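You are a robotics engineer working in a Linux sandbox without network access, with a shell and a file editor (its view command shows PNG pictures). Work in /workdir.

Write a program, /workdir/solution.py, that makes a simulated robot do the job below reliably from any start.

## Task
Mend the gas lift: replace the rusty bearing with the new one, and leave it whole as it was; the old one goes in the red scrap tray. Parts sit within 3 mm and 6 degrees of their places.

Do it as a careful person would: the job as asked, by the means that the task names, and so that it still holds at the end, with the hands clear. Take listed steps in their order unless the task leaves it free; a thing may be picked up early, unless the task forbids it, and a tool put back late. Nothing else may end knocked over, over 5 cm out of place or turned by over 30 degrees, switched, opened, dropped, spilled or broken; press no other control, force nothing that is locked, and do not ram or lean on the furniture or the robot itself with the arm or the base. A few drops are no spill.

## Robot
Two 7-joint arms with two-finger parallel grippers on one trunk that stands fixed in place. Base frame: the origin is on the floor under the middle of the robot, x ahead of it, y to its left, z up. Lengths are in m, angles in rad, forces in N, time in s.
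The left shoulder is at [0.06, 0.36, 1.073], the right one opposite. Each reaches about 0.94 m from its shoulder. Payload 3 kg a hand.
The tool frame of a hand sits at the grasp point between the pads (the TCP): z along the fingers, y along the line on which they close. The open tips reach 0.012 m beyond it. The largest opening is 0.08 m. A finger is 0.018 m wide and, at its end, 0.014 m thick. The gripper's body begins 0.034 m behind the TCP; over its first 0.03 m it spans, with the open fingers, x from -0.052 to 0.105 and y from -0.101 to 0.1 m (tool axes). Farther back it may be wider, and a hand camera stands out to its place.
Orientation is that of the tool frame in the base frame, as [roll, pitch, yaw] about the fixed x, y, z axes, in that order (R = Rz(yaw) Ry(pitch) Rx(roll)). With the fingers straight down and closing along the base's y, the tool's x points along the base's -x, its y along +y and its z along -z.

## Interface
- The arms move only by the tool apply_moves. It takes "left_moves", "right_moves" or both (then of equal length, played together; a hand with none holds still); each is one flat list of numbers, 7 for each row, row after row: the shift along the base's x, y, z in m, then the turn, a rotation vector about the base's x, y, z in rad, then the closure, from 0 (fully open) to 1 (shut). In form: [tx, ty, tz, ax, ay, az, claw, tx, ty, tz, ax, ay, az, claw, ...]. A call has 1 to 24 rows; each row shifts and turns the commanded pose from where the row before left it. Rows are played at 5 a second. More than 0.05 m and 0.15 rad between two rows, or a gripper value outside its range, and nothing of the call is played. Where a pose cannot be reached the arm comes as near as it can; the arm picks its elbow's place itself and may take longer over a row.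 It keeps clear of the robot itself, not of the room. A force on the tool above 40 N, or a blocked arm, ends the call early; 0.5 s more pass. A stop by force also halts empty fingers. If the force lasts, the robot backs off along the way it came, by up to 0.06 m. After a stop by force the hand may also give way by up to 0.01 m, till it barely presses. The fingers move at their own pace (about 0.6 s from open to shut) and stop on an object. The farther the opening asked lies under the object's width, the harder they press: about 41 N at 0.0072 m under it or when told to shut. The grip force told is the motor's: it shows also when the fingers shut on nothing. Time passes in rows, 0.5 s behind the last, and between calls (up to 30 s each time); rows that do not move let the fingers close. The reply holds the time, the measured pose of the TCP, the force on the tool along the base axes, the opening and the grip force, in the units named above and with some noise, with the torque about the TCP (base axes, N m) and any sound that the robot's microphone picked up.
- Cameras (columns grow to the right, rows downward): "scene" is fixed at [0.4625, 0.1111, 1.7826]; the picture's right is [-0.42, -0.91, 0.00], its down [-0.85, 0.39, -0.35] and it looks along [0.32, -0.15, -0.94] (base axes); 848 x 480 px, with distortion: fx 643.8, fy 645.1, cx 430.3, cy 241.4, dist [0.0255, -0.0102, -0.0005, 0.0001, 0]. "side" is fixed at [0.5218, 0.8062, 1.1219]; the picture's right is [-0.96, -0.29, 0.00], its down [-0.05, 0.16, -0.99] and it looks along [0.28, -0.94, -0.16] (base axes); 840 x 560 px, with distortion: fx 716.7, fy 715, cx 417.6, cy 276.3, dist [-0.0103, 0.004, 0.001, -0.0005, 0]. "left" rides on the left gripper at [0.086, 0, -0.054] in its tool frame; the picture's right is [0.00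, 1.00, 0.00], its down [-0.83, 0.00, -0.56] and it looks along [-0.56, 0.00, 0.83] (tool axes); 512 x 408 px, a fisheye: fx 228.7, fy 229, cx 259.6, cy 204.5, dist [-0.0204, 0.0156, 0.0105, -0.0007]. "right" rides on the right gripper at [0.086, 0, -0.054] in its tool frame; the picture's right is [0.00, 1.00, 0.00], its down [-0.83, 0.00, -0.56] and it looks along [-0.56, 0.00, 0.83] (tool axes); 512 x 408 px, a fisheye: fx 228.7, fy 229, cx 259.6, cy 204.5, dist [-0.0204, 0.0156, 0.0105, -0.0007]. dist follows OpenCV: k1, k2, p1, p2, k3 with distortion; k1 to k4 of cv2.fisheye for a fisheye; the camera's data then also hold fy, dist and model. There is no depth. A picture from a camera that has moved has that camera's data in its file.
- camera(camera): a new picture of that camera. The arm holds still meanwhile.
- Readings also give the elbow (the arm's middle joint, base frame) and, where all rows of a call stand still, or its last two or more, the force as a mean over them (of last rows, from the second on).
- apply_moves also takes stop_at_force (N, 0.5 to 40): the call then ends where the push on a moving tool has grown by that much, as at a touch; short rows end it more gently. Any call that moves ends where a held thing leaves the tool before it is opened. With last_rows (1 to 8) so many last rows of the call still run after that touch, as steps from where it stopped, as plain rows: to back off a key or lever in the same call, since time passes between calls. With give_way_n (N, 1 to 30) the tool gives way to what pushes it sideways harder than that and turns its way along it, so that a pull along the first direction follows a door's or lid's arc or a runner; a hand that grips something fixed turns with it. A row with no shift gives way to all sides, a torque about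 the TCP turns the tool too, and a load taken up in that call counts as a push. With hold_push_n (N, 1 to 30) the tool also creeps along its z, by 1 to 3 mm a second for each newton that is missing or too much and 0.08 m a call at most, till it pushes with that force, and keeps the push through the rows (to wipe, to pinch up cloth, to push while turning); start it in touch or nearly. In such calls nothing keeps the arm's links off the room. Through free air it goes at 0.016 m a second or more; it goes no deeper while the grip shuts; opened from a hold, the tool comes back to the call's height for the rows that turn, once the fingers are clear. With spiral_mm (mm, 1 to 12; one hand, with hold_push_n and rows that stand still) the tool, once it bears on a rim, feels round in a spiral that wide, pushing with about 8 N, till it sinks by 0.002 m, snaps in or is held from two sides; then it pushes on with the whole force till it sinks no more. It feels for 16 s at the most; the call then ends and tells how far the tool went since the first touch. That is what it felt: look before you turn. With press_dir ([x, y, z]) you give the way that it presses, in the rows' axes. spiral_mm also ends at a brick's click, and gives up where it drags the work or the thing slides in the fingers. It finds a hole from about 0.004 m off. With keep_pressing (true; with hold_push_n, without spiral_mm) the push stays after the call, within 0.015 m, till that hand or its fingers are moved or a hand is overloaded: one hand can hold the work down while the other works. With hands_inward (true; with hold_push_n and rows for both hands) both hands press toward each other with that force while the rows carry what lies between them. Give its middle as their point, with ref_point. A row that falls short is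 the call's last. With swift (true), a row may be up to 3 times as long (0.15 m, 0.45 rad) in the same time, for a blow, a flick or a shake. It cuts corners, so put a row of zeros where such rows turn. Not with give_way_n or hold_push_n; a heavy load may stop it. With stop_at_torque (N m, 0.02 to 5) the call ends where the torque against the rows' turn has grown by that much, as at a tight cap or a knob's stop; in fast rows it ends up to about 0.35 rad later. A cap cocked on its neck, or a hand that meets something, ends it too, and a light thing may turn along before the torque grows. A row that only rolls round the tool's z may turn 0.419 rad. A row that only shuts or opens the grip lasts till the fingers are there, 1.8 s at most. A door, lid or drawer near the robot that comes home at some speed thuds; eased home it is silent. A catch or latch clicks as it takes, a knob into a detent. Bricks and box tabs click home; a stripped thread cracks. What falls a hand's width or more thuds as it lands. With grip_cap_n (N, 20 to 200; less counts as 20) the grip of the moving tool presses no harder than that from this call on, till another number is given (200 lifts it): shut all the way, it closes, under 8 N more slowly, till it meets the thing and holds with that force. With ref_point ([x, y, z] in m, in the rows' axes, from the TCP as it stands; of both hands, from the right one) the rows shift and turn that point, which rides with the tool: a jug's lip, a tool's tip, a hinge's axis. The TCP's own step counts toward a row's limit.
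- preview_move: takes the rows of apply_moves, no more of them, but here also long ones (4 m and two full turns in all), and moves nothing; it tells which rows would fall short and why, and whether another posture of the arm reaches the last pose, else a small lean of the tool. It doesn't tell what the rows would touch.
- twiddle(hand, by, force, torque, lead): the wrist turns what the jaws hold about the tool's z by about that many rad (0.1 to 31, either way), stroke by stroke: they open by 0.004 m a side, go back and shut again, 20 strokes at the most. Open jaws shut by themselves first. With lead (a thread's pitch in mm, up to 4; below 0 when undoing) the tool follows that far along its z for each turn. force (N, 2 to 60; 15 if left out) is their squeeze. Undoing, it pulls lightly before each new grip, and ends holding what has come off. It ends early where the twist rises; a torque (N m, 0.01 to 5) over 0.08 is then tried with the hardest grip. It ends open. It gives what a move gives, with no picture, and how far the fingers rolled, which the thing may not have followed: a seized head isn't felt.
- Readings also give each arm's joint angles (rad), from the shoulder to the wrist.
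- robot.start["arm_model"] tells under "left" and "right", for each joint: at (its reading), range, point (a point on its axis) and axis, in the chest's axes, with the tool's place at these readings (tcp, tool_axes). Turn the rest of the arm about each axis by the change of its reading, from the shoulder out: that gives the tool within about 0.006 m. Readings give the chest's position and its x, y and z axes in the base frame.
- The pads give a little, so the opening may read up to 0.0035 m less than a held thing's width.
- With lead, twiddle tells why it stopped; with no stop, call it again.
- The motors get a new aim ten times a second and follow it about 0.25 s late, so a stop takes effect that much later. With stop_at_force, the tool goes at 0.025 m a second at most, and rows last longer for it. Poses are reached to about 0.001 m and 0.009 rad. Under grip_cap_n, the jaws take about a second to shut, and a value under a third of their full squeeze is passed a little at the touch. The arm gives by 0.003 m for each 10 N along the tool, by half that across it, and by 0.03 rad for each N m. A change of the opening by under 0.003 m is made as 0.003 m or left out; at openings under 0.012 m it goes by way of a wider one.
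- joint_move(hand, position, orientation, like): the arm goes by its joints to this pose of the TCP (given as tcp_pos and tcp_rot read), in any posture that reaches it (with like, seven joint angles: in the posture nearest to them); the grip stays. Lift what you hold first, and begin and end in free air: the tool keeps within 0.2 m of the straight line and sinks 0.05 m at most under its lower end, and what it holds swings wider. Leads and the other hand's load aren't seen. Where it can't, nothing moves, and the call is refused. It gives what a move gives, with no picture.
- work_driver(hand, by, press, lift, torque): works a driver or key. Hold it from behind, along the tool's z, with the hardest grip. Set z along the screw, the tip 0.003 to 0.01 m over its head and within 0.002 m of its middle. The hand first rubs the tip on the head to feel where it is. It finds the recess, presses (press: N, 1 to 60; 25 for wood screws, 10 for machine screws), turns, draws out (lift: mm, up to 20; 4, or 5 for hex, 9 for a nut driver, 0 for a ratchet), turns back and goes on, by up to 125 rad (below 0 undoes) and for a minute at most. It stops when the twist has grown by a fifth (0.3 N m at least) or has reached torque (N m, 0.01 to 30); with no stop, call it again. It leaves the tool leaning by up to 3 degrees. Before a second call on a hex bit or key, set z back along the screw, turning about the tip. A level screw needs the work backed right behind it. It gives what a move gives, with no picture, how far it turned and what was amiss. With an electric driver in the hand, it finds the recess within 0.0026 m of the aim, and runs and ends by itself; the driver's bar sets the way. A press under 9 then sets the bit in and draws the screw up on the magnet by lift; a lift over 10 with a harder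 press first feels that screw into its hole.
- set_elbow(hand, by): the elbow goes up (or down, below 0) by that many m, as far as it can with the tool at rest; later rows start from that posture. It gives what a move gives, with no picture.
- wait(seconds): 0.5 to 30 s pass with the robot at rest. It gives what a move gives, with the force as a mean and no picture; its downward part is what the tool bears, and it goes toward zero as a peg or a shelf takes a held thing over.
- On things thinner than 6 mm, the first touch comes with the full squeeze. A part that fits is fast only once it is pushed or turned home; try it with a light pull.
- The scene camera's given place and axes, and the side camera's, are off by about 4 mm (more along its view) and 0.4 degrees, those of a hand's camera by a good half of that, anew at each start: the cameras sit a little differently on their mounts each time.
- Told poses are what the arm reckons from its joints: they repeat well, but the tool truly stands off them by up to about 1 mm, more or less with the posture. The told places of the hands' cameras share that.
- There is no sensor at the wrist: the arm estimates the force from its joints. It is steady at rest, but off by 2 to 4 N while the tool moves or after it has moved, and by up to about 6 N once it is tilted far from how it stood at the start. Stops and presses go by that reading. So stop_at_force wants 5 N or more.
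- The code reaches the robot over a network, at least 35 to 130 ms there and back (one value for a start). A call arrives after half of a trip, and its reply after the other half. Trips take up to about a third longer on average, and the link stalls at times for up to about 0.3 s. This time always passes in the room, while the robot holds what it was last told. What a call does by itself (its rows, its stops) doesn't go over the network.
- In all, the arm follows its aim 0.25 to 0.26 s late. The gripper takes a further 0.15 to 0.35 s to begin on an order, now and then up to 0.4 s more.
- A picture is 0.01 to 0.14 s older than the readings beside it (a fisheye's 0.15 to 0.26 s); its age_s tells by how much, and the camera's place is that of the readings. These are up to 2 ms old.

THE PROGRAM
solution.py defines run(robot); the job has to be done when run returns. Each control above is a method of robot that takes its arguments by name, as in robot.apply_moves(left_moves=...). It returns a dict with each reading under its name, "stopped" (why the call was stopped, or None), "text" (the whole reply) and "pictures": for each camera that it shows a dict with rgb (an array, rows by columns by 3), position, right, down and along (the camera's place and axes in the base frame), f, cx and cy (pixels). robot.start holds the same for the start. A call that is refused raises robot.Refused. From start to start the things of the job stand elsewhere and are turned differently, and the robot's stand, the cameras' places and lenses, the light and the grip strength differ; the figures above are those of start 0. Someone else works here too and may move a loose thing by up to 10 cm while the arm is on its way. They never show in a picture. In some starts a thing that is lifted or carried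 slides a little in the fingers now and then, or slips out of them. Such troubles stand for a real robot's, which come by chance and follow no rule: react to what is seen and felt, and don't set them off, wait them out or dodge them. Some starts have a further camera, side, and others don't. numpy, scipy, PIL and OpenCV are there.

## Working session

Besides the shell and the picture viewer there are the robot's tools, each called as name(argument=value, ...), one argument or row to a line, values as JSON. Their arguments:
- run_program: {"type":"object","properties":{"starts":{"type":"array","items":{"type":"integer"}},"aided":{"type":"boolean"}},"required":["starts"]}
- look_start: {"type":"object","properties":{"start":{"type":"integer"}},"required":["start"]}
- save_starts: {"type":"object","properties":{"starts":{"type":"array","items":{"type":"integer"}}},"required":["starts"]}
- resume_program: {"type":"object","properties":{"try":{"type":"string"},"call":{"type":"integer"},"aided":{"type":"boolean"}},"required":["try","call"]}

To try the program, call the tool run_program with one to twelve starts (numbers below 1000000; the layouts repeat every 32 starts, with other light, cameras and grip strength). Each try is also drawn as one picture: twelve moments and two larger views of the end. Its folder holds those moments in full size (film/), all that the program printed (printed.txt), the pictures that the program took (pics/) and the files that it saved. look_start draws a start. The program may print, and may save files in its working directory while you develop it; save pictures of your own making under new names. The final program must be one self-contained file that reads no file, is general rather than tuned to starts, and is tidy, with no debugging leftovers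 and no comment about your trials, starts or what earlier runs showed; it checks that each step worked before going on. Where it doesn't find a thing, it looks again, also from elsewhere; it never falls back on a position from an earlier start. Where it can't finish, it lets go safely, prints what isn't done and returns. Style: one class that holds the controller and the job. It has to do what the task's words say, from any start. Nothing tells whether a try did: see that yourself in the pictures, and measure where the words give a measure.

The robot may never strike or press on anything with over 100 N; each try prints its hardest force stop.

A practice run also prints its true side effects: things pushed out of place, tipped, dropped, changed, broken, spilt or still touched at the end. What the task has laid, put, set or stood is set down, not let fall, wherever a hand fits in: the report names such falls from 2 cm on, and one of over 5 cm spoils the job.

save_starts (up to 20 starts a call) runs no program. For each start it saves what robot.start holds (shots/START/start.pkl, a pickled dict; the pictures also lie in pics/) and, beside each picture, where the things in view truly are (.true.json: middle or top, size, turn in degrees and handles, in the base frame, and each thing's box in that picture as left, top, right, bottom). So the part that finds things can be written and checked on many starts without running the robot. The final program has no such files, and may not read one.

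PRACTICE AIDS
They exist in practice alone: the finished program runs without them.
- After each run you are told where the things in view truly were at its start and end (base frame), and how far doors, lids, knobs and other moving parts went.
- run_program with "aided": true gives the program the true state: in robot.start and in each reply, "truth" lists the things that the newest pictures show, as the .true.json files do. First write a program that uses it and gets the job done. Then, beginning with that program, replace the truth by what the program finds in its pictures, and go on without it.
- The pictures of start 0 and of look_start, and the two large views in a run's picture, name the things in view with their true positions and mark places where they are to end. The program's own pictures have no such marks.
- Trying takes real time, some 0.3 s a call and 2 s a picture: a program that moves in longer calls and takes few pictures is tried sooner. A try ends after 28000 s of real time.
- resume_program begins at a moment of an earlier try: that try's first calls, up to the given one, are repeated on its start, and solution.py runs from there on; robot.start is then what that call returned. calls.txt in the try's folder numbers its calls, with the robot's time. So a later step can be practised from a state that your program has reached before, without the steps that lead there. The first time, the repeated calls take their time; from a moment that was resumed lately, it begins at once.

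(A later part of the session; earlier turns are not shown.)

```bash
cd /workdir && ls && wc -l src/*.py && cat dev/build.sh && cat src/a_head.py
```

```text
__pycache__
dev
pics
runs
shots
solution.py
src
start0
v
  473 src/a_head.py
  899 src/b_job.py
    3 src/c_tail.py
 1375 total
#!/bin/sh
# build.sh final | dev [extra]
cd /workdir
if [ "$1" = final ]; then cat src/a_head.py src/b_job.py src/c_tail.py > solution.py; else cat src/a_head.py src/b_job.py dev/logtail.py $2 > solution.py; fi
python3 -m py_compile solution.py && wc -l solution.py
"""Mend the gas lift: strip it, swap the bearing, and build it up again."""
import contextlib
import itertools
from collections import namedtuple

import cv2
import numpy as np
from scipy.spatial.transform import Rotation

# Sizes are in m. "holes" are the radii of the openings in the top and in the underside. "seat" is
# the height of the underside over the board when the part is on the rod; "tips" is how far over
# the underside the fingertips take it.
Part = namedtuple("Part", "name colour radius height chamfer holes seat tips")
CAP = Part("cap", "orange", 0.0103, 0.016, 0.0015, (0, 0.006), 0.164, 0.0008)
WASHER = Part("washer", "grey", 0.0155, 0.008, 0, (0.0055, 0.0055), 0.155, 0.0008)
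COLUMN = Part("column", "black", 0.0247, 0.105, 0, (0.0055, 0.015), 0.050, 0.080)
OLD = Part("rusty bearing", "brown", 0.0130, 0.012, 0, (0.0055, 0.0055), 0.138, 0.0015)
NEW = Part("new bearing", "grey", 0.0130, 0.012, 0, (0.0055, 0.0055), 0.138, 0.0012)
MENDED = [NEW, COLUMN, WASHER, CAP]
ROD_TOP = 0.171
BOARD = np.array([0.60, 0.29, 0.009])
WORKPLACE = np.array([1.0, 0.38])
BASE = np.array([0.13, 0.13, 0.020])
TRAY = np.array([0.11, 0.09, 0.022])
TRAY_FLOOR = 0.004

# Lower and upper bounds of log(red / green), log(blue / green) and log(brightness), less the wood's.
COLOURS = {"orange": ([0.14, -0.60, -1.5], [0.80, 0.02, 0.7]),
           "brown": ([0.14, -0.40, -2.2], [0.70, 0.06, -0.1]),
           "red": ([0.28, 0.07, -1.8], [1.50, 0.45, 0.5]),
           "blue": ([-0.70, 0.40, -1.2], [-0.19, 0.90, 0.3]),
           "grey": ([-0.26, 0.13, -1.5], [0.09, 0.42, 1.2]),
           "black": ([-0.40, 0.10, -9.0], [0.10, 0.46, -1.1])}

UP = np.array([0.0, 0.0, 1.0])
SIDE = {"left": 1, "right": -1}
MAX_OPENING = 0.08
TILTS = np.radians([15, 22, 29])
ALL_TILTS = np.radians([15, 22, 29, 8, 0, -7, -14, 34, 39, -20, -28, 46, 54])
HOVER = 0.043
RESTING_JOINTS = [0.0, -0.7, 0.0, 2.7, 0.0, 0.9, -3.1]

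View = namedtuple("View", "place axes focal middle dist fisheye opening light tints")
Lie = namedtuple("Lie", "centre axis")
Box = namedtuple("Box", "centre yaw")
Grip = namedtuple("Grip", "part centre axis width tilt")


class Trouble(Exception):
    """A step went wrong in a way that another attempt may mend."""


class Stuck(Exception):
    """The job cannot go on."""


# ---- geometry ----

def level(angle):
    return np.array([np.cos(angle), np.sin(angle), 0.0])


def unit(vector):
    return vector / np.linalg.norm(vector, axis=-1, keepdims=True)


def apart(first, second):
    """Horizontal distance."""
    return np.linalg.norm(first[..., :2] - second[..., :2], axis=-1)


def tool_axes(yaw, tilt):
    """Tool frame with the camera on the side of `yaw` and the fingers leaning that way by `tilt`."""
    x = level(yaw) * np.cos(tilt) + UP * np.sin(tilt)
    z = level(yaw) * np.sin(tilt) - UP * np.cos(tilt)
    return np.column_stack([x, np.cross(z, x), z])


def turn_between(first, second):
    """The rotation vector that takes one frame to another."""
    return Rotation.from_matrix(second @ first.T).as_rotvec()


def tip_drop(tilt):
    """How far the lowest edge of the fingertips lies under the TCP."""
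    return 0.012 * np.cos(tilt) + 0.009 * abs(np.sin(tilt))


def hand_boxes(width):
    """The fingers and then the body of a hand, as boxes in tool axes, mirrored in y."""
    half = width / 2
    return np.array([([-0.009, half, -0.008], [0.009, half + 0.015, 0.012]),
                     ([-0.011, half, -0.036], [0.011, half + 0.027, -0.008]),
                     ([-0.030, -1, -0.125], [0.030, 0.103, -0.034]),
                     ([-0.052, -1, -0.085], [0.105, 0.022, -0.034]),
                     ([-0.055, -1, -0.300], [0.055, 0.055, -0.100])])


def body_bottom(pose):
    """The height of the lowest corner of a hand's body."""
    return pose[2] + (hand_boxes(0)[2:] * tool_axes(*pose[3:])[2]).min(1).sum(1).min()


def tilt_limits(part, letting_go=False):
    """The hand's tilts between which it turns a fallen part. A small one topples the rest of the way."""
    return np.radians([-14, 76] if part is COLUMN else [-28, 50] if letting_go else [-20, 40])


def grip_width(part, lie, pose):
    """How wide a part is between the fingers."""
    return part.height if abs(tool_axes(*pose[3:])[:, 1] @ lie.axis) > 0.7 else 2 * part.radius


def settled(part, axis):
    """The axis with which a part comes to rest when it is let go at a slant."""
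    if np.hypot(*axis[:2]) * part.height / 2 > abs(axis[2]) * part.radius:
        return unit(axis * [1, 1, 0])
    return UP if axis[2] > 0 or two_way(part) else -UP


def depth_under(part, axis):
    """How far a part's lowest point lies under its centre."""
    return abs(axis[2]) * part.height / 2 + np.hypot(*axis[:2]) * part.radius


def two_way(part):
    return part.holes[0] == part.holes[1]


def alike(first, second, distance, angle):
    return apart(first, second) < distance and np.abs(first - second)[3:].max() < angle


def raised(pose, by):
    return pose + [0, 0, by, 0, 0]


def circle(centre, axis, radius, count=40):
    first = unit(np.cross(axis, [0.6, 0.3, 0.2]))
    angles = np.linspace(0, 2 * np.pi, count, endpoint=False)[:, None]
    return centre + radius * (np.cos(angles) * first + np.sin(angles) * np.cross(axis, first))


def box_grid(box, size, step):
    """A level grid of points over a box's footprint."""
    xs, ys = (np.linspace(-s / 2, s / 2, int(round(s / step)) + 1) for s in size[:2])
    return box.centre + xs[:, None, None] * level(box.yaw) + ys[None, :, None] * level(box.yaw + np.pi / 2)


def depth_inside(box, size, points):
    """How far points lie inside a box's footprint; below 0 outside."""
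    offsets = (points - box.centre) @ np.column_stack([level(box.yaw), level(box.yaw + np.pi / 2)])
    return (size[:2] / 2 - np.abs(offsets)).min(-1)


def box_points(top, size, solid):
    """Points on the upper half of a box, or of its walls alone."""
    grid = box_grid(top, size, 0.008)
    points = grid.reshape(-1, 3) if solid else np.vstack([grid[0], grid[-1], grid[:, 0], grid[:, -1]])
    return np.vstack([points, points - UP * size[2] / 2])


def cylinder_points(centre, axis, radius, height):
    ring = np.vstack([circle(centre, axis, radius, 16), centre])
    return np.vstack([ring + axis * along for along in np.linspace(-height / 2, height / 2, int(height / 0.01) + 2)])


def distance_to_part(points, part, lie):
    along = (points - lie.centre) @ lie.axis
    across = np.linalg.norm(points - lie.centre - np.outer(along, lie.axis), axis=1)
    return np.hypot(np.maximum(across - part.radius, 0), np.maximum(abs(along) - part.height / 2, 0)).min()


# ---- pictures ----

def view_of(picture, opening=np.inf):
    light = cv2.GaussianBlur((picture["rgb"].astype(np.float32) / 255) ** 2.2, (0, 0), 0.6)
    logs = np.log(light ** (1 / 2.2) + 0.02)
    return View(place=np.array(picture["position"]), axes=np.array([picture[k] for k in ("right", "down", "along")]),
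                focal=np.array([picture["f"], picture.get("fy", picture["f"])]),
                middle=np.array([picture["cx"], picture["cy"]]), dist=np.array(picture.get("dist", np.zeros(5))),
                fisheye=picture.get("model") == "fisheye", opening=opening, light=light,
                tints=np.dstack([logs[..., 0] - logs[..., 1], logs[..., 2] - logs[..., 1], logs.mean(2)]))


def project(view, points):
    x, y, z = np.moveaxis((points - view.place) @ view.axes.T, -1, 0)
    k = view.dist
    if view.fisheye:
        across = np.hypot(x, y) + 1e-12
        angle = np.arctan2(across, z)
        scale = angle * np.polyval([k[3], k[2], k[1], k[0], 1], angle ** 2) / across
        u, v = x * scale, y * scale
    else:
        x, y = np.clip([x, y] / np.maximum(z, 0.01), -1.5, 1.5)
        square = x * x + y * y
        scale = np.polyval([k[4], k[1], k[0], 1], square)
        u = x * scale + 2 * k[2] * x * y + k[3] * (square + 2 * x * x)
        v = y * scale + 2 * k[3] * x * y + k[2] * (square + 2 * y * y)
    return np.stack([u, v], -1) * view.focal + view.middle


def in_sight(view, points):
    """Which points are in the picture; for a hand's camera, in its round field and not behind the hand."""
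    pixels = project(view, points)
    inside = ((pixels > 2) & (pixels < np.array(view.light.shape[1::-1]) - 3)).all(-1)
    if view.fisheye:
        right, down = np.moveaxis((pixels - view.middle) / view.focal, -1, 0)
        inside &= (np.hypot(right, down) < 1.07) & (down < np.where(abs(right) < 4.4 * view.opening - 0.04, 0.6, 0.24))
    return inside


def sample(image, pixels):
    x, y = np.float32(np.moveaxis(pixels, -1, 0))
    return cv2.remap(image, np.atleast_2d(x), np.atleast_2d(y), cv2.INTER_LINEAR,
                     borderMode=cv2.BORDER_REPLICATE).reshape(*x.shape, -1)


def tints_at(view, points):
    return sample(view.tints, project(view, points))


def coloured(tints, colour):
    low, high = COLOURS[colour]
    return ((tints > low) & (tints < high)).all(-1)


def along_sight(view, point, height):
    """Where the line of sight to a point passes a height."""
    return view.place + (point - view.place) * (height - view.place[2]) / (point[2] - view.place[2])


def blobs(mask):
    """The connected patches of a mask, the largest first."""
    mask = cv2.morphologyEx(np.uint8(mask), cv2.MORPH_OPEN, np.ones((2, 2), np.uint8), anchor=(0, 0)) & mask
    _, labels, stats, _ = cv2.connectedComponentsWithStats(mask)
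    return [labels == i for i in 1 + np.argsort(-stats[1:, cv2.CC_STAT_AREA])[:4]]


def rectangle_round(points):
    """The smallest box round level points, with its yaw along the longer side, and its sides."""
    middle, sides, degrees = cv2.minAreaRect(np.float32(points[:, :2] * 1000))
    yaw = (np.radians(degrees) + (sides[1] > sides[0]) * np.pi / 2) % np.pi
    return Box(np.r_[np.array(middle) / 1000, points[0, 2]], yaw), np.sort(sides)[::-1] / 1000


# An outline is (points, directions of the edge there, which of them show).

def line_outline(start, end, count, shown=True):
    return np.linspace(start, end, count), np.tile(unit(np.subtract(end, start)), (count, 1)), np.full(count, shown)


def joined(outlines):
    return [np.concatenate(column) for column in zip(*outlines)]


def box_outline(box, size):
    corners = box_grid(box, size, size[:2].min())[[0, -1, -1, 0, 0], [0, 0, -1, -1, 0]]
    return joined([line_outline(0.88 * a + 0.12 * b, 0.12 * a + 0.88 * b, 14) for a, b in zip(corners, corners[1:])])


def part_outline(eye, part, lie):
    centre, axis = lie
    ends = np.array([part.height / 2 - part.chamfer, -part.height / 2])
    outward = circle(np.zeros(3), axis, 1.0)
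    around = np.cross(axis, outward)
    edges = []
    for end, hole in zip(ends, part.holes):
        rim = centre + end * axis + part.radius * outward
        open_to_eye = (eye - rim[0]) @ axis * np.sign(end) > 0
        edges.append((rim, around, open_to_eye | (((eye - rim) * outward).sum(1) > 0.003)))
        edges.append((centre + end * axis + hole * outward[::2], around[::2], np.full(20, open_to_eye and hole > 0)))
    sight = eye - centre - ((eye - centre) @ axis) * axis
    share = min(part.radius / np.linalg.norm(sight), 1)
    for side in (1, -1):
        foot = centre + part.radius * (share * unit(sight) + side * np.sqrt(1 - share ** 2) * np.cross(axis, unit(sight)))
        edges.append(line_outline(*(foot + 0.8 * end * axis for end in ends), min(int(part.height / 0.004), 8), share < 0.7))
    return joined(edges)


def pads_outline(opening):
    """The edges of the two finger pads that a hand's camera sees, in tool axes."""
    edges = []
    for side in (1, -1):
        for start, end, count in [([9, 2, 10.5], [9, 8.3, 10.5], 6), ([9, 9.3, 8.5], [9, 9.3, -2], 8),
                                  ([5, 8.4, -4], [-6, 8.4, -4], 5), ([-9, 7.2, -4], [-9, 1.8, -4], 5)]:
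            ends = (np.array([start, end]) / 1000 + [0, opening / 2, 0]) * [1, side, 1]
            edges.append(line_outline(*ends[::side], count))
    return joined(edges)


def match(view, outline, spans, dark_inside=False):
    """Finds the parameters, about 0 +- spans, with which outline(parameters) lies on the picture's edges.

    Gives them with the share of the outline that has an edge under it, all directions counting alike.
    """
    spans = np.array(spans, float)
    params = np.zeros(len(spans))
    for coarse in (True, False, False):
        points, directions, shown = outline(params)
        whole, shown = shown.sum(), shown & in_sight(view, points)
        if shown.sum() < 0.4 * whole:
            return params, 0.0
        pixels = project(view, points[shown])
        along = unit(project(view, (points + 1e-4 * directions)[shown]) - pixels)
        normals = np.column_stack([along[:, 1], -along[:, 0]])
        nudged = [project(view, outline(params + 0.01 * span)[0][shown]) for span in np.diag(spans)]
        slopes = 100 * ((nudged - pixels) * normals).sum(2).T
        width = 8 + coarse * int(np.abs(slopes).sum(1).max() * 4)
        offsets = np.arange(-width - 3, width + 4) / 4
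        colours = sample(view.light, pixels[:, None] + offsets[:, None] * normals[:, None])
        usual = cv2.blur(colours, (25, 1)) if coarse else colours.mean(1, keepdims=True)
        steps = (colours[:, 6:] - colours[:, :-6]) / (np.broadcast_to(usual, colours.shape)[:, 3:-3] + 0.008)
        strength = np.maximum(steps.sum(2), 0) if dark_inside else np.linalg.norm(steps, axis=2)
        offsets = offsets[3:-3]
        rows = np.arange(len(pixels))
        if coarse:
            counts = np.clip(np.abs(slopes).max(0) / 0.8, 1, 30000 ** (1 / len(spans)) / 2).astype(int)
            grid = np.array(list(itertools.product(*(np.linspace(-1, 1, 2 * n + 1) for n in counts))))
            votes = np.tanh(strength / 0.8)[rows, np.rint(grid @ slopes.T * 4).astype(int) + width].mean(1)
            params += grid[np.argmax(votes - 0.02 * (grid ** 2).mean(1))] * spans
            continue
        peak = np.argmax(strength * np.exp(-(offsets / 2.5) ** 2), axis=1)
        near = np.exp(-((offsets - offsets[peak, None]) / 0.8) ** 2) * strength ** 4 + 1e-9
        misses = (near * offsets).sum(1) / near.sum(1)
        trust = np.tanh(strength[rows, peak] / 0.4) ** 2
        change = np.zeros(len(spans))
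        for _ in range(6):
            weighted = slopes.T * trust / (1 + ((misses - slopes @ change) / 0.5) ** 2)
            change = np.linalg.solve(weighted @ slopes + np.eye(len(spans)), weighted @ misses)
        params += change * spans
    found = trust * np.exp(-((misses - slopes @ change) / 0.9) ** 2)
    return params, np.sqrt(abs(np.linalg.det(normals.T * found @ normals)) / (np.linalg.det(normals.T @ normals) + 1e-6))


def match_box(view, box, size, spans):
    """Fits the top of a box; spans are for x, y, z and yaw."""
    def moved(params):
        return Box(box.centre + params[:3], box.yaw + params[3])
    params, score = match(view, lambda params: box_outline(moved(params), size), spans)
    return moved(params), score


def find_board(view, near):
    """The top of the wooden board, searched at the height of a point near it, or None."""
    points = box_grid(Box(near, 0), [0.9, 1.6], 0.004)
    tints = tints_at(view, points)
    yellowness = tints[..., 0] - tints[..., 1]
    for blob in blobs(in_sight(view, points) & (yellowness > 0.22) & (yellowness < 0.62) & (tints[..., 2] > -1.1)):
        box, sides = rectangle_round(points[blob])
        scales = BOARD[:2] / np.maximum(sides, 0.01)
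        if abs(scales[0] / scales[1] - 1) < 0.08 and 0.6 < scales[0] < 1.6:
            box = Box(view.place + (box.centre - view.place) * scales[0], box.yaw)
            box, score = match_box(view, box, BOARD, [0.008, 0.008, 0.015, 0.02])
            if score > 0.4:
                return box
    return None


def find_box(view, board, size, colour, height_doubt=0.003):
    """The top of the lift's base or of the tray, on or at the board, or None."""
    points = box_grid(Box(board.centre + UP * size[2], board.yaw), BOARD[:2] + 0.08, 0.002)
    for blob in blobs(in_sight(view, points) & coloured(tints_at(view, points), colour)):
        box, sides = rectangle_round(points[blob])
        if (np.abs(sides - size[:2] - 0.005) < 0.022).all():
            fits = [match_box(view, Box(box.centre, box.yaw + turn), size, [0.012, 0.012, height_doubt, 0.12])
                    for turn in (0, np.pi / 2)]
            box, score = max(fits, key=lambda fit: fit[1])
            if score > 0.35:
                return box
    return None


def against_wood(view, board):
    """The view with its tints counted from those of the board's wood."""
    points = box_grid(board, BOARD[:2] - 0.02, 0.01)
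    tints = tints_at(view, points)[in_sight(view, points)]
    wood = tints[np.abs(tints[:, 0] - tints[:, 1] - 0.4) < 0.2]
    if len(wood) < 15:
        raise Trouble("the board is not in the picture")
    return view._replace(tints=view.tints - np.float32(np.median(wood, axis=0)))


def patches(view, part, near, span, lying):
    """Where, at the height of `near`, the picture has a patch of a part's colour and size; the likeliest first.

    The patch is a round one, or else the oblong of the part `lying` at the yaw that comes with it.
    """
    step = 0.002 if span > 0.1 else 0.001
    points = box_grid(Box(near, 0), [2 * span] * 2, step)
    tints = tints_at(view, points)
    mask = in_sight(view, points) & coloured(tints, part.colour)
    if part.colour == "grey":
        levels = np.uint8(np.clip(128 + tints * [100, 100, 60], 0, 255))
        mask &= np.abs(levels - np.int16(cv2.medianBlur(levels, int(0.035 / step) * 2 + 1))).max(2) > 7
    mask = np.float32(mask)
    yaws = np.arange(18 if lying else 1) * np.pi / 18
    if lying:
        around = box_grid(Box(np.zeros(3), 0), [0.148] * 2, step)
        depths = [depth_inside(Box(np.zeros(3), yaw), np.array([part.height, 2 * part.radius]), around) for yaw in yaws]
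        zones = [(depth > 0, abs(depth + 0.006) < 0.006) for depth in depths]
        responses = [cv2.filter2D(mask, -1, inner / inner.sum() - outer / outer.sum()) for inner, outer in zones]
    else:
        inner, outer = (cv2.GaussianBlur(mask, (0, 0), share * part.radius / step) for share in (0.7, 1.6))
        responses = [inner - 0.7 * outer]
    response, best = np.max(responses, axis=0), np.argmax(responses, axis=0)
    while response.max() > (0.3 if lying else 0.12):
        peak = np.unravel_index(response.argmax(), response.shape)
        yield Box(points[peak], yaws[best[peak]])
        response[apart(points, points[peak]) < 1.5 * part.radius] = 0


def match_part(view, part, lie, span):
    """Fits a part that stands or lies at a known height; gives its lie and how well it fits."""
    lying = lie.axis[2] == 0
    if lying:
        part = part._replace(holes=(0, 0))

    def moved(params):
        axis = level(np.arctan2(lie.axis[1], lie.axis[0]) + params[2]) if lying else lie.axis
        return Lie(lie.centre + [params[0], params[1], 0], axis)
    params, score = match(view, lambda params: part_outline(view.place, part, moved(params)), [span, span, 0.3][:2 + lying])
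    lie = moved(params)
    return lie, score * min(1.0, 2 * colour_share(view, part, lie))


def colour_share(view, part, lie):
    """How much of what should be a part's upper side has its colour."""
    if lie.axis[2] == 0:
        points = lie.centre + UP * part.radius + np.linspace(-0.45, 0.45, 24)[:, None] * part.height * lie.axis
        points = np.vstack([points + np.cross(UP, lie.axis) * part.radius * side for side in (-0.5, 0, 0.5)])
    else:
        points = circle(lie.centre + UP * part.height / 2, UP, (part.radius + 0.005) / 2)
    return coloured(tints_at(view, points), part.colour).mean()


def right_way(view, part, lie, expected):
    """A lie with its axis toward the top: away from the wide, dark hole where an end shows, and else as expected."""
    facing = unit(view.place - lie.centre) @ lie.axis
    right = lie.axis @ expected > -0.5
    if not two_way(part) and abs(facing) > 0.5:
        end = lie.centre + np.sign(facing) * lie.axis * part.height / 2
        hole, ring = (np.exp(np.median(tints_at(view, circle(end, lie.axis, radius))[:, 2]))
                      for radius in (0.65 * part.holes[1], (part.radius + part.holes[1]) / 2))
        right = (ring > hole + 0.08) == (facing < 0)
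    return lie if right else Lie(lie.centre, -lie.axis)


def find_part(view, part, near, span, ground, possible, fallen):
    """The lies that a part may have near a point, each with its score, whichever way up it is.

    ground(point) is the height of what is under a point, and possible(point) tells whether the part
    may be there. Only a `fallen` part may lie on its side.
    """
    def likeliest(height, lying=False):
        found = patches(view, part, np.r_[near[:2], ground(near) + height], span, lying)
        return itertools.islice((patch for patch in found if possible(patch.centre)), 12)

    def fit(point, seen_at, middle_at, axis):
        under = ground(along_sight(view, point, ground(point) + seen_at))
        centre = np.r_[along_sight(view, point, under + seen_at)[:2], under + middle_at]
        return match_part(view, part, Lie(centre, axis), 0.004 + part.radius / 4)

    fits = []
    for patch in likeliest(part.height - 0.004):
        fits.append(fit(patch.centre, part.height - 0.004, part.height / 2, UP))
        if fallen and part is CAP:
            fits.append(fit(patch.centre, part.height - 0.004, part.height / 2, -UP))
        if fallen and part is not COLUMN:
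            fits += [fit(patch.centre, part.radius, part.radius, level(turn)) for turn in np.arange(6) * np.pi / 6]
    if fallen and part is COLUMN:
        fits += [fit(patch.centre, part.radius, part.radius, level(patch.yaw)) for patch in likeliest(part.radius, True)]
    return [(lie, score) for lie, score in fits if possible(lie.centre)]
```

```bash
cd /workdir && sed -n 1,420p src/b_job.py
```

```text
class GasLiftMender:
    """The controller and the job. Poses are arrays of [x, y, z, yaw, tilt]; see tool_axes."""

    def __init__(self, robot):
        self.robot = robot
        self.now = robot.start
        self.heard = ""
        self.chest = np.array(robot.start["chest position"])
        self.shoulder = {hand: self.chest + robot.start["arm_model"][hand]["point"][0] for hand in SIDE}
        self.aim = {hand: (self.tcp(hand), self.axes(hand)) for hand in SIDE}
        self.pose = {hand: self.measured_pose(hand) for hand in SIDE}
        self.claw = dict.fromkeys(SIDE, 0.0)
        self.grip = dict.fromkeys(SIDE)
        self.camera_error = {}
        self.main = self.board = self.base = self.tray = None
        self.stack = [OLD, COLUMN, WASHER, CAP]
        self.cap_fast = False
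        self.loose = {}
        self.lost = {}
        self.put_yaw = {}
        self.failed_poses = []
        self.empty_places = []

    # ---- arms ----

    def tcp(self, hand):
        return np.array(self.now[hand + "_tcp_pos"])

    def axes(self, hand):
        return Rotation.from_euler("xyz", self.now[hand + "_tcp_rot"]).as_matrix()

    def opening(self, hand):
        return self.now[hand + "_gripper_width"]

    def upward_force(self, hand):
        return self.now[hand + "_wrist_force"][2]

    def measured_pose(self, hand):
        x, y, z = self.axes(hand)[:, 0]
        yaw = (SIDE[hand] * np.arctan2(y, x) + np.pi / 2) % (2 * np.pi) - np.pi / 2
        return np.r_[self.tcp(hand), SIDE[hand] * yaw, np.arcsin(z)]

    def note(self, reply):
        self.now = reply
        self.heard += " ".join(line for line in reply["text"].splitlines() if line.startswith("heard"))

    def pause(self, seconds):
        self.note(self.robot.wait(seconds=seconds))

    def rows(self, hand, steps):
        return {hand + "_moves": [float(value) for step in steps for value in (*step, self.claw[hand])]}

    def play(self, hand, steps, **options):
        self.note(self.robot.apply_moves(**self.rows(hand, steps), **options))
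        return self.now["stopped"] or ""

    def steps(self, hand, path, askew=0.0):
        """The shifts and turns that lead along poses from the present aim, and the aim at their end."""
        steps, aim = [], self.aim[hand]
        for pose, turn in zip(path, askew + np.zeros((len(path), 3))):
            place, axes = pose[:3], Rotation.from_rotvec(turn).as_matrix() @ tool_axes(*pose[3:])
            steps.append((*(place - aim[0]), *turn_between(aim[1], axes)))
            aim = place, axes
        return steps, aim

    def go(self, hand, goal, step=0.03, touch=None):
        """Moves straight to a pose. With `touch` (N) it ends at a contact and then returns True."""
        start = self.pose[hand]
        askew = turn_between(tool_axes(*start[3:]), self.aim[hand][1])
        turn = np.linalg.norm((goal - start)[3:]) + np.linalg.norm(askew)
        count = int(max(1, np.ceil(np.linalg.norm((goal - start)[:3]) / step), np.ceil(turn / 0.12)))
        path, askews = np.linspace(start, goal, count + 1), np.linspace(askew, np.zeros(3), count + 1)
        options = {"stop_at_force": touch} if touch else {}
        for first in range(1, count + 1, 24):
            poses = path[first:first + 24]
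            steps, aim = self.steps(hand, poses, askews[first:first + 24])
            stopped = self.play(hand, steps, **options)
            self.aim[hand], self.pose[hand] = aim, poses[-1]
            if stopped or "out of reach" in self.now["text"]:
                place, axes = self.tcp(hand), self.axes(hand)
                self.pose[hand] = min(np.linspace(start, poses[-1], 400), key=lambda pose: (
                    np.linalg.norm(pose[:3] - place) + 0.1 * np.linalg.norm(tool_axes(*pose[3:]) - axes)))
                if "on the row's line" in stopped:
                    self.aim[hand] = (self.pose[hand][:3], aim[1])
                    return True
                self.take_measured_aim(hand)
                if not stopped:
                    self.failed_poses.append((hand, goal))
                raise Trouble(stopped or f"the {hand} arm fell short")
            self.check_hold(hand)
        return False

    def lower(self, hand, pose, beyond):
        """Goes gently down to a pose and `beyond` it till a touch; gives how far over the pose it ended.

        A stop well over the pose counts as a touch only when it comes twice at one height.
        """
        over = np.inf
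        while self.go(hand, raised(pose, -beyond), step=0.004, touch=5.5):
            over, before = self.tcp(hand)[2] - pose[2], over
            if over < 0.003 or over > before - 0.002:
                break
        return self.tcp(hand)[2] - pose[2]

    def take_measured_aim(self, hand):
        self.aim[hand] = (self.tcp(hand), self.axes(hand))
        self.pose[hand] = np.r_[self.tcp(hand), self.pose[hand][3:]]

    def ask_opening(self, hand, width):
        self.claw[hand] = float(np.clip(1 - width / MAX_OPENING, 0, 1))

    def set_opening(self, hand, width):
        self.ask_opening(hand, width)
        if self.play(hand, [np.zeros(6)] * 2):
            self.take_measured_aim(hand)

    def fits_fingers(self, hand, width):
        return -0.004 < self.opening(hand) - width < 0.0025

    def check_hold(self, hand):
        if self.grip[hand] and not self.fits_fingers(hand, self.grip[hand].width):
            raise Trouble(f"the {self.grip[hand].part.name} has left the fingers")

    # ---- what stands where ----

    def floor(self):
        return self.board.centre[2]

    def rod(self, height):
        """The point of the rod's axis at a height over the board."""
        return np.r_[self.base.centre[:2], self.floor() + height]

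    def seated(self, part):
        return Lie(self.rod(part.seat + part.height / 2), UP)

    def ground(self, point):
        """The height of what a loose part would rest on at a point."""
        for box, size, height in ((self.base, BASE, BASE[2]), (self.tray, TRAY, TRAY_FLOOR), (self.board, BOARD, 0)):
            if depth_inside(box, size, point) > 0:
                return self.floor() + height
        return self.floor() - BOARD[2]

    def away(self):
        """The direction across the board from the robot to the leaflet behind it."""
        across = level(self.board.yaw + np.pi / 2)
        return across * np.sign(across @ (self.board.centre - self.chest))

    def obstacles(self, but=None):
        """Points on everything that stands on the table."""
        clouds = [box_points(self.base, BASE, True), box_points(self.tray, TRAY, False),
                  cylinder_points(self.rod(0.030), UP, 0.035, 0.020),
                  cylinder_points(self.rod(0.085), UP, 0.014, 0.106),
                  cylinder_points(self.rod(ROD_TOP - 0.02), UP, 0.005, 0.040)]
        lies = {**self.loose, **{part: self.seated(part) for part in self.stack}}
        clouds += [cylinder_points(*lie, part.radius, part.height) for part, lie in lies.items() if part is not but]
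        if but in self.loose and depth_inside(self.board, BOARD, self.loose[but].centre) < 0:
            clouds.append(box_points(self.board, BOARD, False))
        foot = self.board.centre + self.away() * (BOARD[1] / 2 + 0.04)
        clouds.append([foot + level(self.board.yaw) * along + (UP + 0.45 * self.away()) * height
                       for along in np.arange(-0.3, 0.31, 0.02) for height in np.arange(0, 0.27, 0.02)])
        return np.vstack(clouds)

    # ---- reach and clearance ----

    def heading(self, hand, place):
        offset = place[:2] - self.shoulder[hand][:2]
        return np.arctan2(offset[1], offset[0])

    def wrist(self, hand, pose):
        along = tool_axes(*pose[3:])[:, 2]
        behind = pose[:3] - 0.207 * along
        inward = self.shoulder[hand] - behind
        return behind + 0.088 * unit(inward - (inward @ along) * along)

    def reaches(self, hand, pose):
        """Whether a pose is near enough, does not bend the wrist back, and is unlike those that have failed."""
        return (np.linalg.norm(self.wrist(hand, pose) - self.shoulder[hand]) < 0.70
                and tool_axes(*pose[3:])[:, 2] @ level(self.heading(hand, pose)) < 0.66
                and not any(hand == other and alike(pose, failed, 0.06, 0.1) for other, failed in self.failed_poses))

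    def clearance(self, hand, pose, width, points):
        """The least distance from the points to the fingers, the hand and the wrist."""
        local = (points - pose[:3]) @ tool_axes(*pose[3:])
        local[:, 1] = abs(local[:, 1])
        gaps = [np.linalg.norm(local - np.clip(local, *box), axis=1).min() for box in hand_boxes(width)]
        wrist = self.wrist(hand, pose)
        gaps.append(np.hypot(np.maximum(apart(points, wrist) - 0.06, 0), np.minimum(points[:, 2] - wrist[2], 0)).min() - 0.07)
        return min(gaps)

    def yaws(self, hand, place):
        """The hand's yaws for work at a place, the most natural first."""
        return self.heading(hand, place) + SIDE[hand] * np.radians(np.r_[0, 15, -15, 30:271:15])

    def grip_poses(self, hand, part, lie, tilts):
        """The poses in which a hand may take a loose part, the best first.

        For a fallen part, those from which a change of tilt rights it come before those at the `tilts`.
        """
        place = np.r_[lie.centre[:2], self.ground(lie.centre)]
        low, high = tilt_limits(part)
        if lie.axis[2]:
            yaws = [*self.put_yaw.get((part, hand), ()), *self.yaws(hand, place)]
            ways = [*itertools.product(yaws, (low, high) if lie.axis[2] < 0 else ()), *itertools.product(yaws, tilts)]
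            return [np.r_[place + UP * (part.tips + tip_drop(tilt)), yaw, tilt] for yaw, tilt in ways]
        if part is COLUMN:
            quarters, offsets = (2, 0), [along * lie.axis + UP * 0.018 for along in (0.025, -0.025, 0.036, -0.036)]
        else:
            quarters, offsets = (2, 0, 1, 3), [UP * part.tips]
        righting = [(0, low, offsets[0]), (2, high, offsets[0])]
        heading, poses = self.heading(hand, place), []
        for ways in (righting, list(itertools.product(quarters, tilts, offsets))):
            for askew, (quarter, tilt, offset) in itertools.product((0, 0.32, -0.32), ways):
                yaw = np.arctan2(lie.axis[1], lie.axis[0]) + quarter * np.pi / 2 + askew
                roll = (SIDE[hand] * (yaw - heading) + 0.45) % (2 * np.pi) - 0.45
                if roll < 5.0:
                    poses.append(np.r_[place + offset + UP * tip_drop(tilt), heading + SIDE[hand] * roll, tilt])
        return poses

    def has_room(self, hand, pose, part, lie, points, margin):
        """Whether a hand reaches a pose and can open round a part there, clear of the points."""
        if not self.reaches(hand, raised(pose, 0.02)) or body_bottom(pose) < self.floor() + 0.002:
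            return False
        width = grip_width(part, lie, pose) + 0.016
        lowest = min(pose[2] - tip_drop(pose[4]), body_bottom(pose))
        return (self.clearance(hand, pose, width, points[points[:, 2] > lowest - 0.0005]) > margin
                and self.clearance(hand, pose, width, cylinder_points(*lie, part.radius, part.height)) > 0.002)

    def grip_pose(self, hand, part, lie, tilts, points, margin):
        """The best pose with room for taking a loose part, or None."""
        return next((pose for pose in self.grip_poses(hand, part, lie, tilts)
                     if self.has_room(hand, pose, part, lie, points, margin)), None)

    def rod_pose(self, part, tilt):
        place = self.rod(part.seat + part.tips + tip_drop(tilt))
        return np.r_[place, self.heading(self.main, place), tilt]

    def rod_tilts(self):
        """The tilts at which the main hand can lift the column off the rod."""
        tilts = [tilt for tilt in TILTS
                 if self.reaches(self.main, raised(self.rod_pose(COLUMN, tilt), ROD_TOP - COLUMN.seat + 0.015))]
        if not tilts:
            raise Stuck("the lift is out of reach")
        return tilts

    def carried(self, hand, pose):
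        """How the held part would lie with the hand at a pose."""
        axes = tool_axes(*pose[3:])
        return Lie(pose[:3] + axes @ self.grip[hand].centre, axes @ self.grip[hand].axis)

    def passes(self, hand, pose, points, margin=0.012):
        grip = self.grip[hand]
        if grip and distance_to_part(points, grip.part, self.carried(hand, pose)) < margin + 0.003:
            return False
        widths = {self.opening(hand), self.opening(hand) if grip else MAX_OPENING * (1 - self.claw[hand])}
        return all(self.clearance(hand, pose, width, points) > margin for width in widths)

    def travel(self, hand, goal):
        """Goes up as far as need be, across, and down to a pose in free air."""
        points = self.obstacles()
        start = self.pose[hand]
        way = np.linspace(start, goal, int(apart(goal, start) / 0.015 + np.abs(goal - start)[3:].max() / 0.15) + 2)
        way[:, 2] = max(start[2], goal[2])
        while way[0, 2] < self.floor() + 0.3 and not all(self.passes(hand, pose, points) for pose in way):
            way[:, 2] += 0.01
        steps, _ = self.steps(hand, [*np.linspace(way[0], way[-1], 12), goal])
        if "fall short" in self.robot.preview_move(**self.rows(hand, steps))["text"]:
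            self.failed_poses.append((hand, goal))
            raise Trouble(f"the {hand} arm would fall short")
        for pose in (way[0], way[-1], goal):
            if np.abs(pose - self.pose[hand]).max() > 1e-4:
                self.go(hand, pose)
        if np.linalg.norm(self.tcp(hand) - goal[:3]) > 0.0035:
            self.take_measured_aim(hand)
            self.go(hand, goal)

    def resting_pose(self, hand):
        """Up and out at a hand's own side, clear of the other one and of the scene camera's view."""
        place = self.shoulder[hand] + [0.36, SIDE[hand] * 0.08, 0.02]
        return np.r_[place, self.heading(hand, place), TILTS[0]]

    def rise(self, hand, height):
        if self.pose[hand][2] < height:
            self.go(hand, raised(self.pose[hand], height - self.pose[hand][2]))

    def unwind(self, hand):
        """Takes an arm whose joints have wound up near their ends back to its resting posture."""
        if np.abs(self.now[hand + "_joint angles"][:5:2]).max() > 2.4:
            goal = self.resting_pose(hand)
            with contextlib.suppress(Trouble):
                self.rise(hand, goal[2])
            angles = Rotation.from_matrix(tool_axes(*goal[3:])).as_euler("xyz")
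            self.note(self.robot.joint_move(hand=hand, position=goal[:3].tolist(), orientation=angles.tolist(),
                                            like=RESTING_JOINTS))
            self.pose[hand] = goal
            self.take_measured_aim(hand)

    def straighten(self, hand):
        """Brings an elbow that has swung aside back over the line from the shoulder to the wrist."""
        self.unwind(hand)
        across = level(self.heading(hand, self.wrist(hand, self.pose[hand])) + np.pi / 2)
        if abs((self.now[hand + "_elbow"] - self.shoulder[hand]) @ across) > 0.07 and self.pose[hand][4] < 0.9:
            self.note(self.robot.set_elbow(hand=hand, by=0.3))

    def rest(self, hand):
        goal = self.resting_pose(hand)
        if np.abs(goal - self.pose[hand]).max() > 0.01:
            self.rise(hand, goal[2] - 0.08)
            self.go(hand, goal, step=0.045)
            self.straighten(hand)

    def other(self, hand):
        return next(side for side in SIDE if side != hand)

    def use(self, hand):
        self.rest(self.other(hand))
        self.straighten(hand)
        if hand not in self.camera_error:
            self.calibrate(hand)

    def setting_pose(self, hand, place, yaw):
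        """The pose in which the held part, as upright as the hand can turn it, touches the ground at a place."""
        grip = self.grip[hand]
        low, high = tilt_limits(grip.part, letting_go=True)
        axes = {tilt: tool_axes(yaw, tilt) @ grip.axis for tilt in (np.clip(grip.tilt, low, high), low, high)}
        tilt = max(axes, key=lambda tilt: settled(grip.part, axes[tilt])[2])
        pose = self.pose_for(hand, np.r_[place[:2], self.ground(place) + depth_under(grip.part, axes[tilt])], yaw, tilt)
        return raised(pose, max(0, self.ground(place) - min(pose[2] - tip_drop(tilt), body_bottom(pose) - 0.004)))

    def choose_spot(self, hand, near, users=()):
        """The pose for setting the held part down at a free spot where each (hand, tilts) of `users` can take it."""
        part, points = self.grip[hand].part, self.obstacles()
        spots = box_grid(self.board, BOARD - 0.085, 0.01).reshape(-1, 3)
        room = np.array([apart(points, spot).min() for spot in spots])
        spots = spots[(room > part.radius + 0.035) & (depth_inside(self.tray, TRAY, spots) < 0)]
        for margin, count in ((0.025, 3), (0.008, 7)):
            for spot in spots[np.argsort(apart(spots, near))]:
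                poses = (self.setting_pose(hand, spot, yaw) for yaw in self.yaws(hand, spot)[:count])
                pose = next((pose for pose in poses
                             if self.has_room(hand, pose, part, self.carried(hand, pose), points, margin)), None)
                if pose is None:
                    continue
                axis = settled(part, self.carried(hand, pose).axis)
                lie = Lie(spot + UP * depth_under(part, axis), axis)
                if distance_to_part(points, part, lie) > 0.03 and all(
                        any(self.has_room(user, grip, part, lie, points, margin)
                            for grip in self.grip_poses(user, part, lie, tilts)[:count * len(tilts) or None])
                        for user, tilts in (users if lie.axis[2] > 0 else [(hand, ())])):
                    return pose
        raise Stuck(f"there is no free spot for the {part.name}")

    # ---- looking ----

    def picture(self, camera):
        self.pause(0.5)
        picture = self.robot.camera(camera=camera)["pictures"][camera]
        if camera not in SIDE:
            return view_of(picture)
        view = view_of(picture, 0 if self.grip[camera] else self.opening(camera))
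        return view._replace(place=view.place - self.axes(camera) @ self.camera_error.get(camera, np.zeros(3)))

    def look(self, camera):
        return against_wood(self.picture(camera), self.board)

    def calibrate(self, hand):
        """Finds how far a hand's camera sits off its told place, from the finger pads seen against the table."""
        self.ask_opening(hand, 0.06)
        for aside in (0.15, 0.05, 0.25):
            place = self.board.centre + [0, SIDE[hand] * aside, 0.28]
            self.travel(hand, np.r_[place, self.heading(hand, place), np.pi / 4])
            view, axes = self.picture(hand), self.axes(hand)
            view = view._replace(place=(view.place - self.tcp(hand)) @ axes, axes=view.axes @ axes, opening=np.inf)
            points, directions, shown = pads_outline(self.opening(hand))
            error, score = match(view, lambda shift: (points + shift, directions, shown), [0.008] * 3, dark_inside=True)
            if score > 0.7:
                self.camera_error[hand] = error
                return
        raise Stuck(f"the {hand} camera does not show its fingers")

    def look_down(self, hand, place, height):
        """A hand's view of a place from about a height over the board."""
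        tilts = [self.grip[hand].tilt] if self.grip[hand] else np.radians([15, 29, 40])
        yaw, points = self.heading(hand, place), self.obstacles()
        for rise, back, tilt in itertools.product(np.arange(0, 0.16, 0.03), (0.04, 0.08, 0.14, 0.2), tilts):
            pose = np.r_[np.r_[place[:2], self.floor() + height + rise] - back * level(yaw), yaw, tilt]
            if self.reaches(hand, pose) and self.passes(hand, pose, points, 0.025):
                self.use(hand)
                self.travel(hand, pose)
                return self.look(hand)
        raise Trouble(f"the {hand} hand cannot look there")

    def nearer_hand(self, place):
        return min(SIDE, key=lambda hand: apart(self.shoulder[hand], place))

    def wide_views(self):
        """Views of the whole table: the scene camera's, and then the hands' from high up."""
        for hand in SIDE:
            self.rest(hand)
        yield self.picture("scene")
        for ahead, hand in itertools.product((0.52, 0.62), SIDE):
            self.rest(self.other(hand))
            self.rest(hand)
            place = self.shoulder[hand] + [ahead, -SIDE[hand] * 0.2, 0.05]
            self.go(hand, np.r_[place, self.heading(hand, place), TILTS[-1]], step=0.045)
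            yield self.picture(hand)

    def survey(self):
        """Finds the board, the lift, the tray and the new bearing."""
        for view in self.wide_views():
            self.board = find_board(view, self.chest + [0.7, 0, -0.3])
            if self.board:
                view = against_wood(view, self.board)
                self.base, self.tray = find_box(view, self.board, BASE, "blue"), find_box(view, self.board, TRAY, "red")
                if self.base and self.tray:
                    break
        else:
            raise Stuck("the board with the lift and the tray is not to be found")
        self.lost[NEW] = self.rod(0) - 0.1 * self.away()
        self.spot(NEW, view, self.board.centre, 0.3)
        self.main = min(SIDE, key=lambda hand: apart(self.shoulder[hand], self.base.centre)
```

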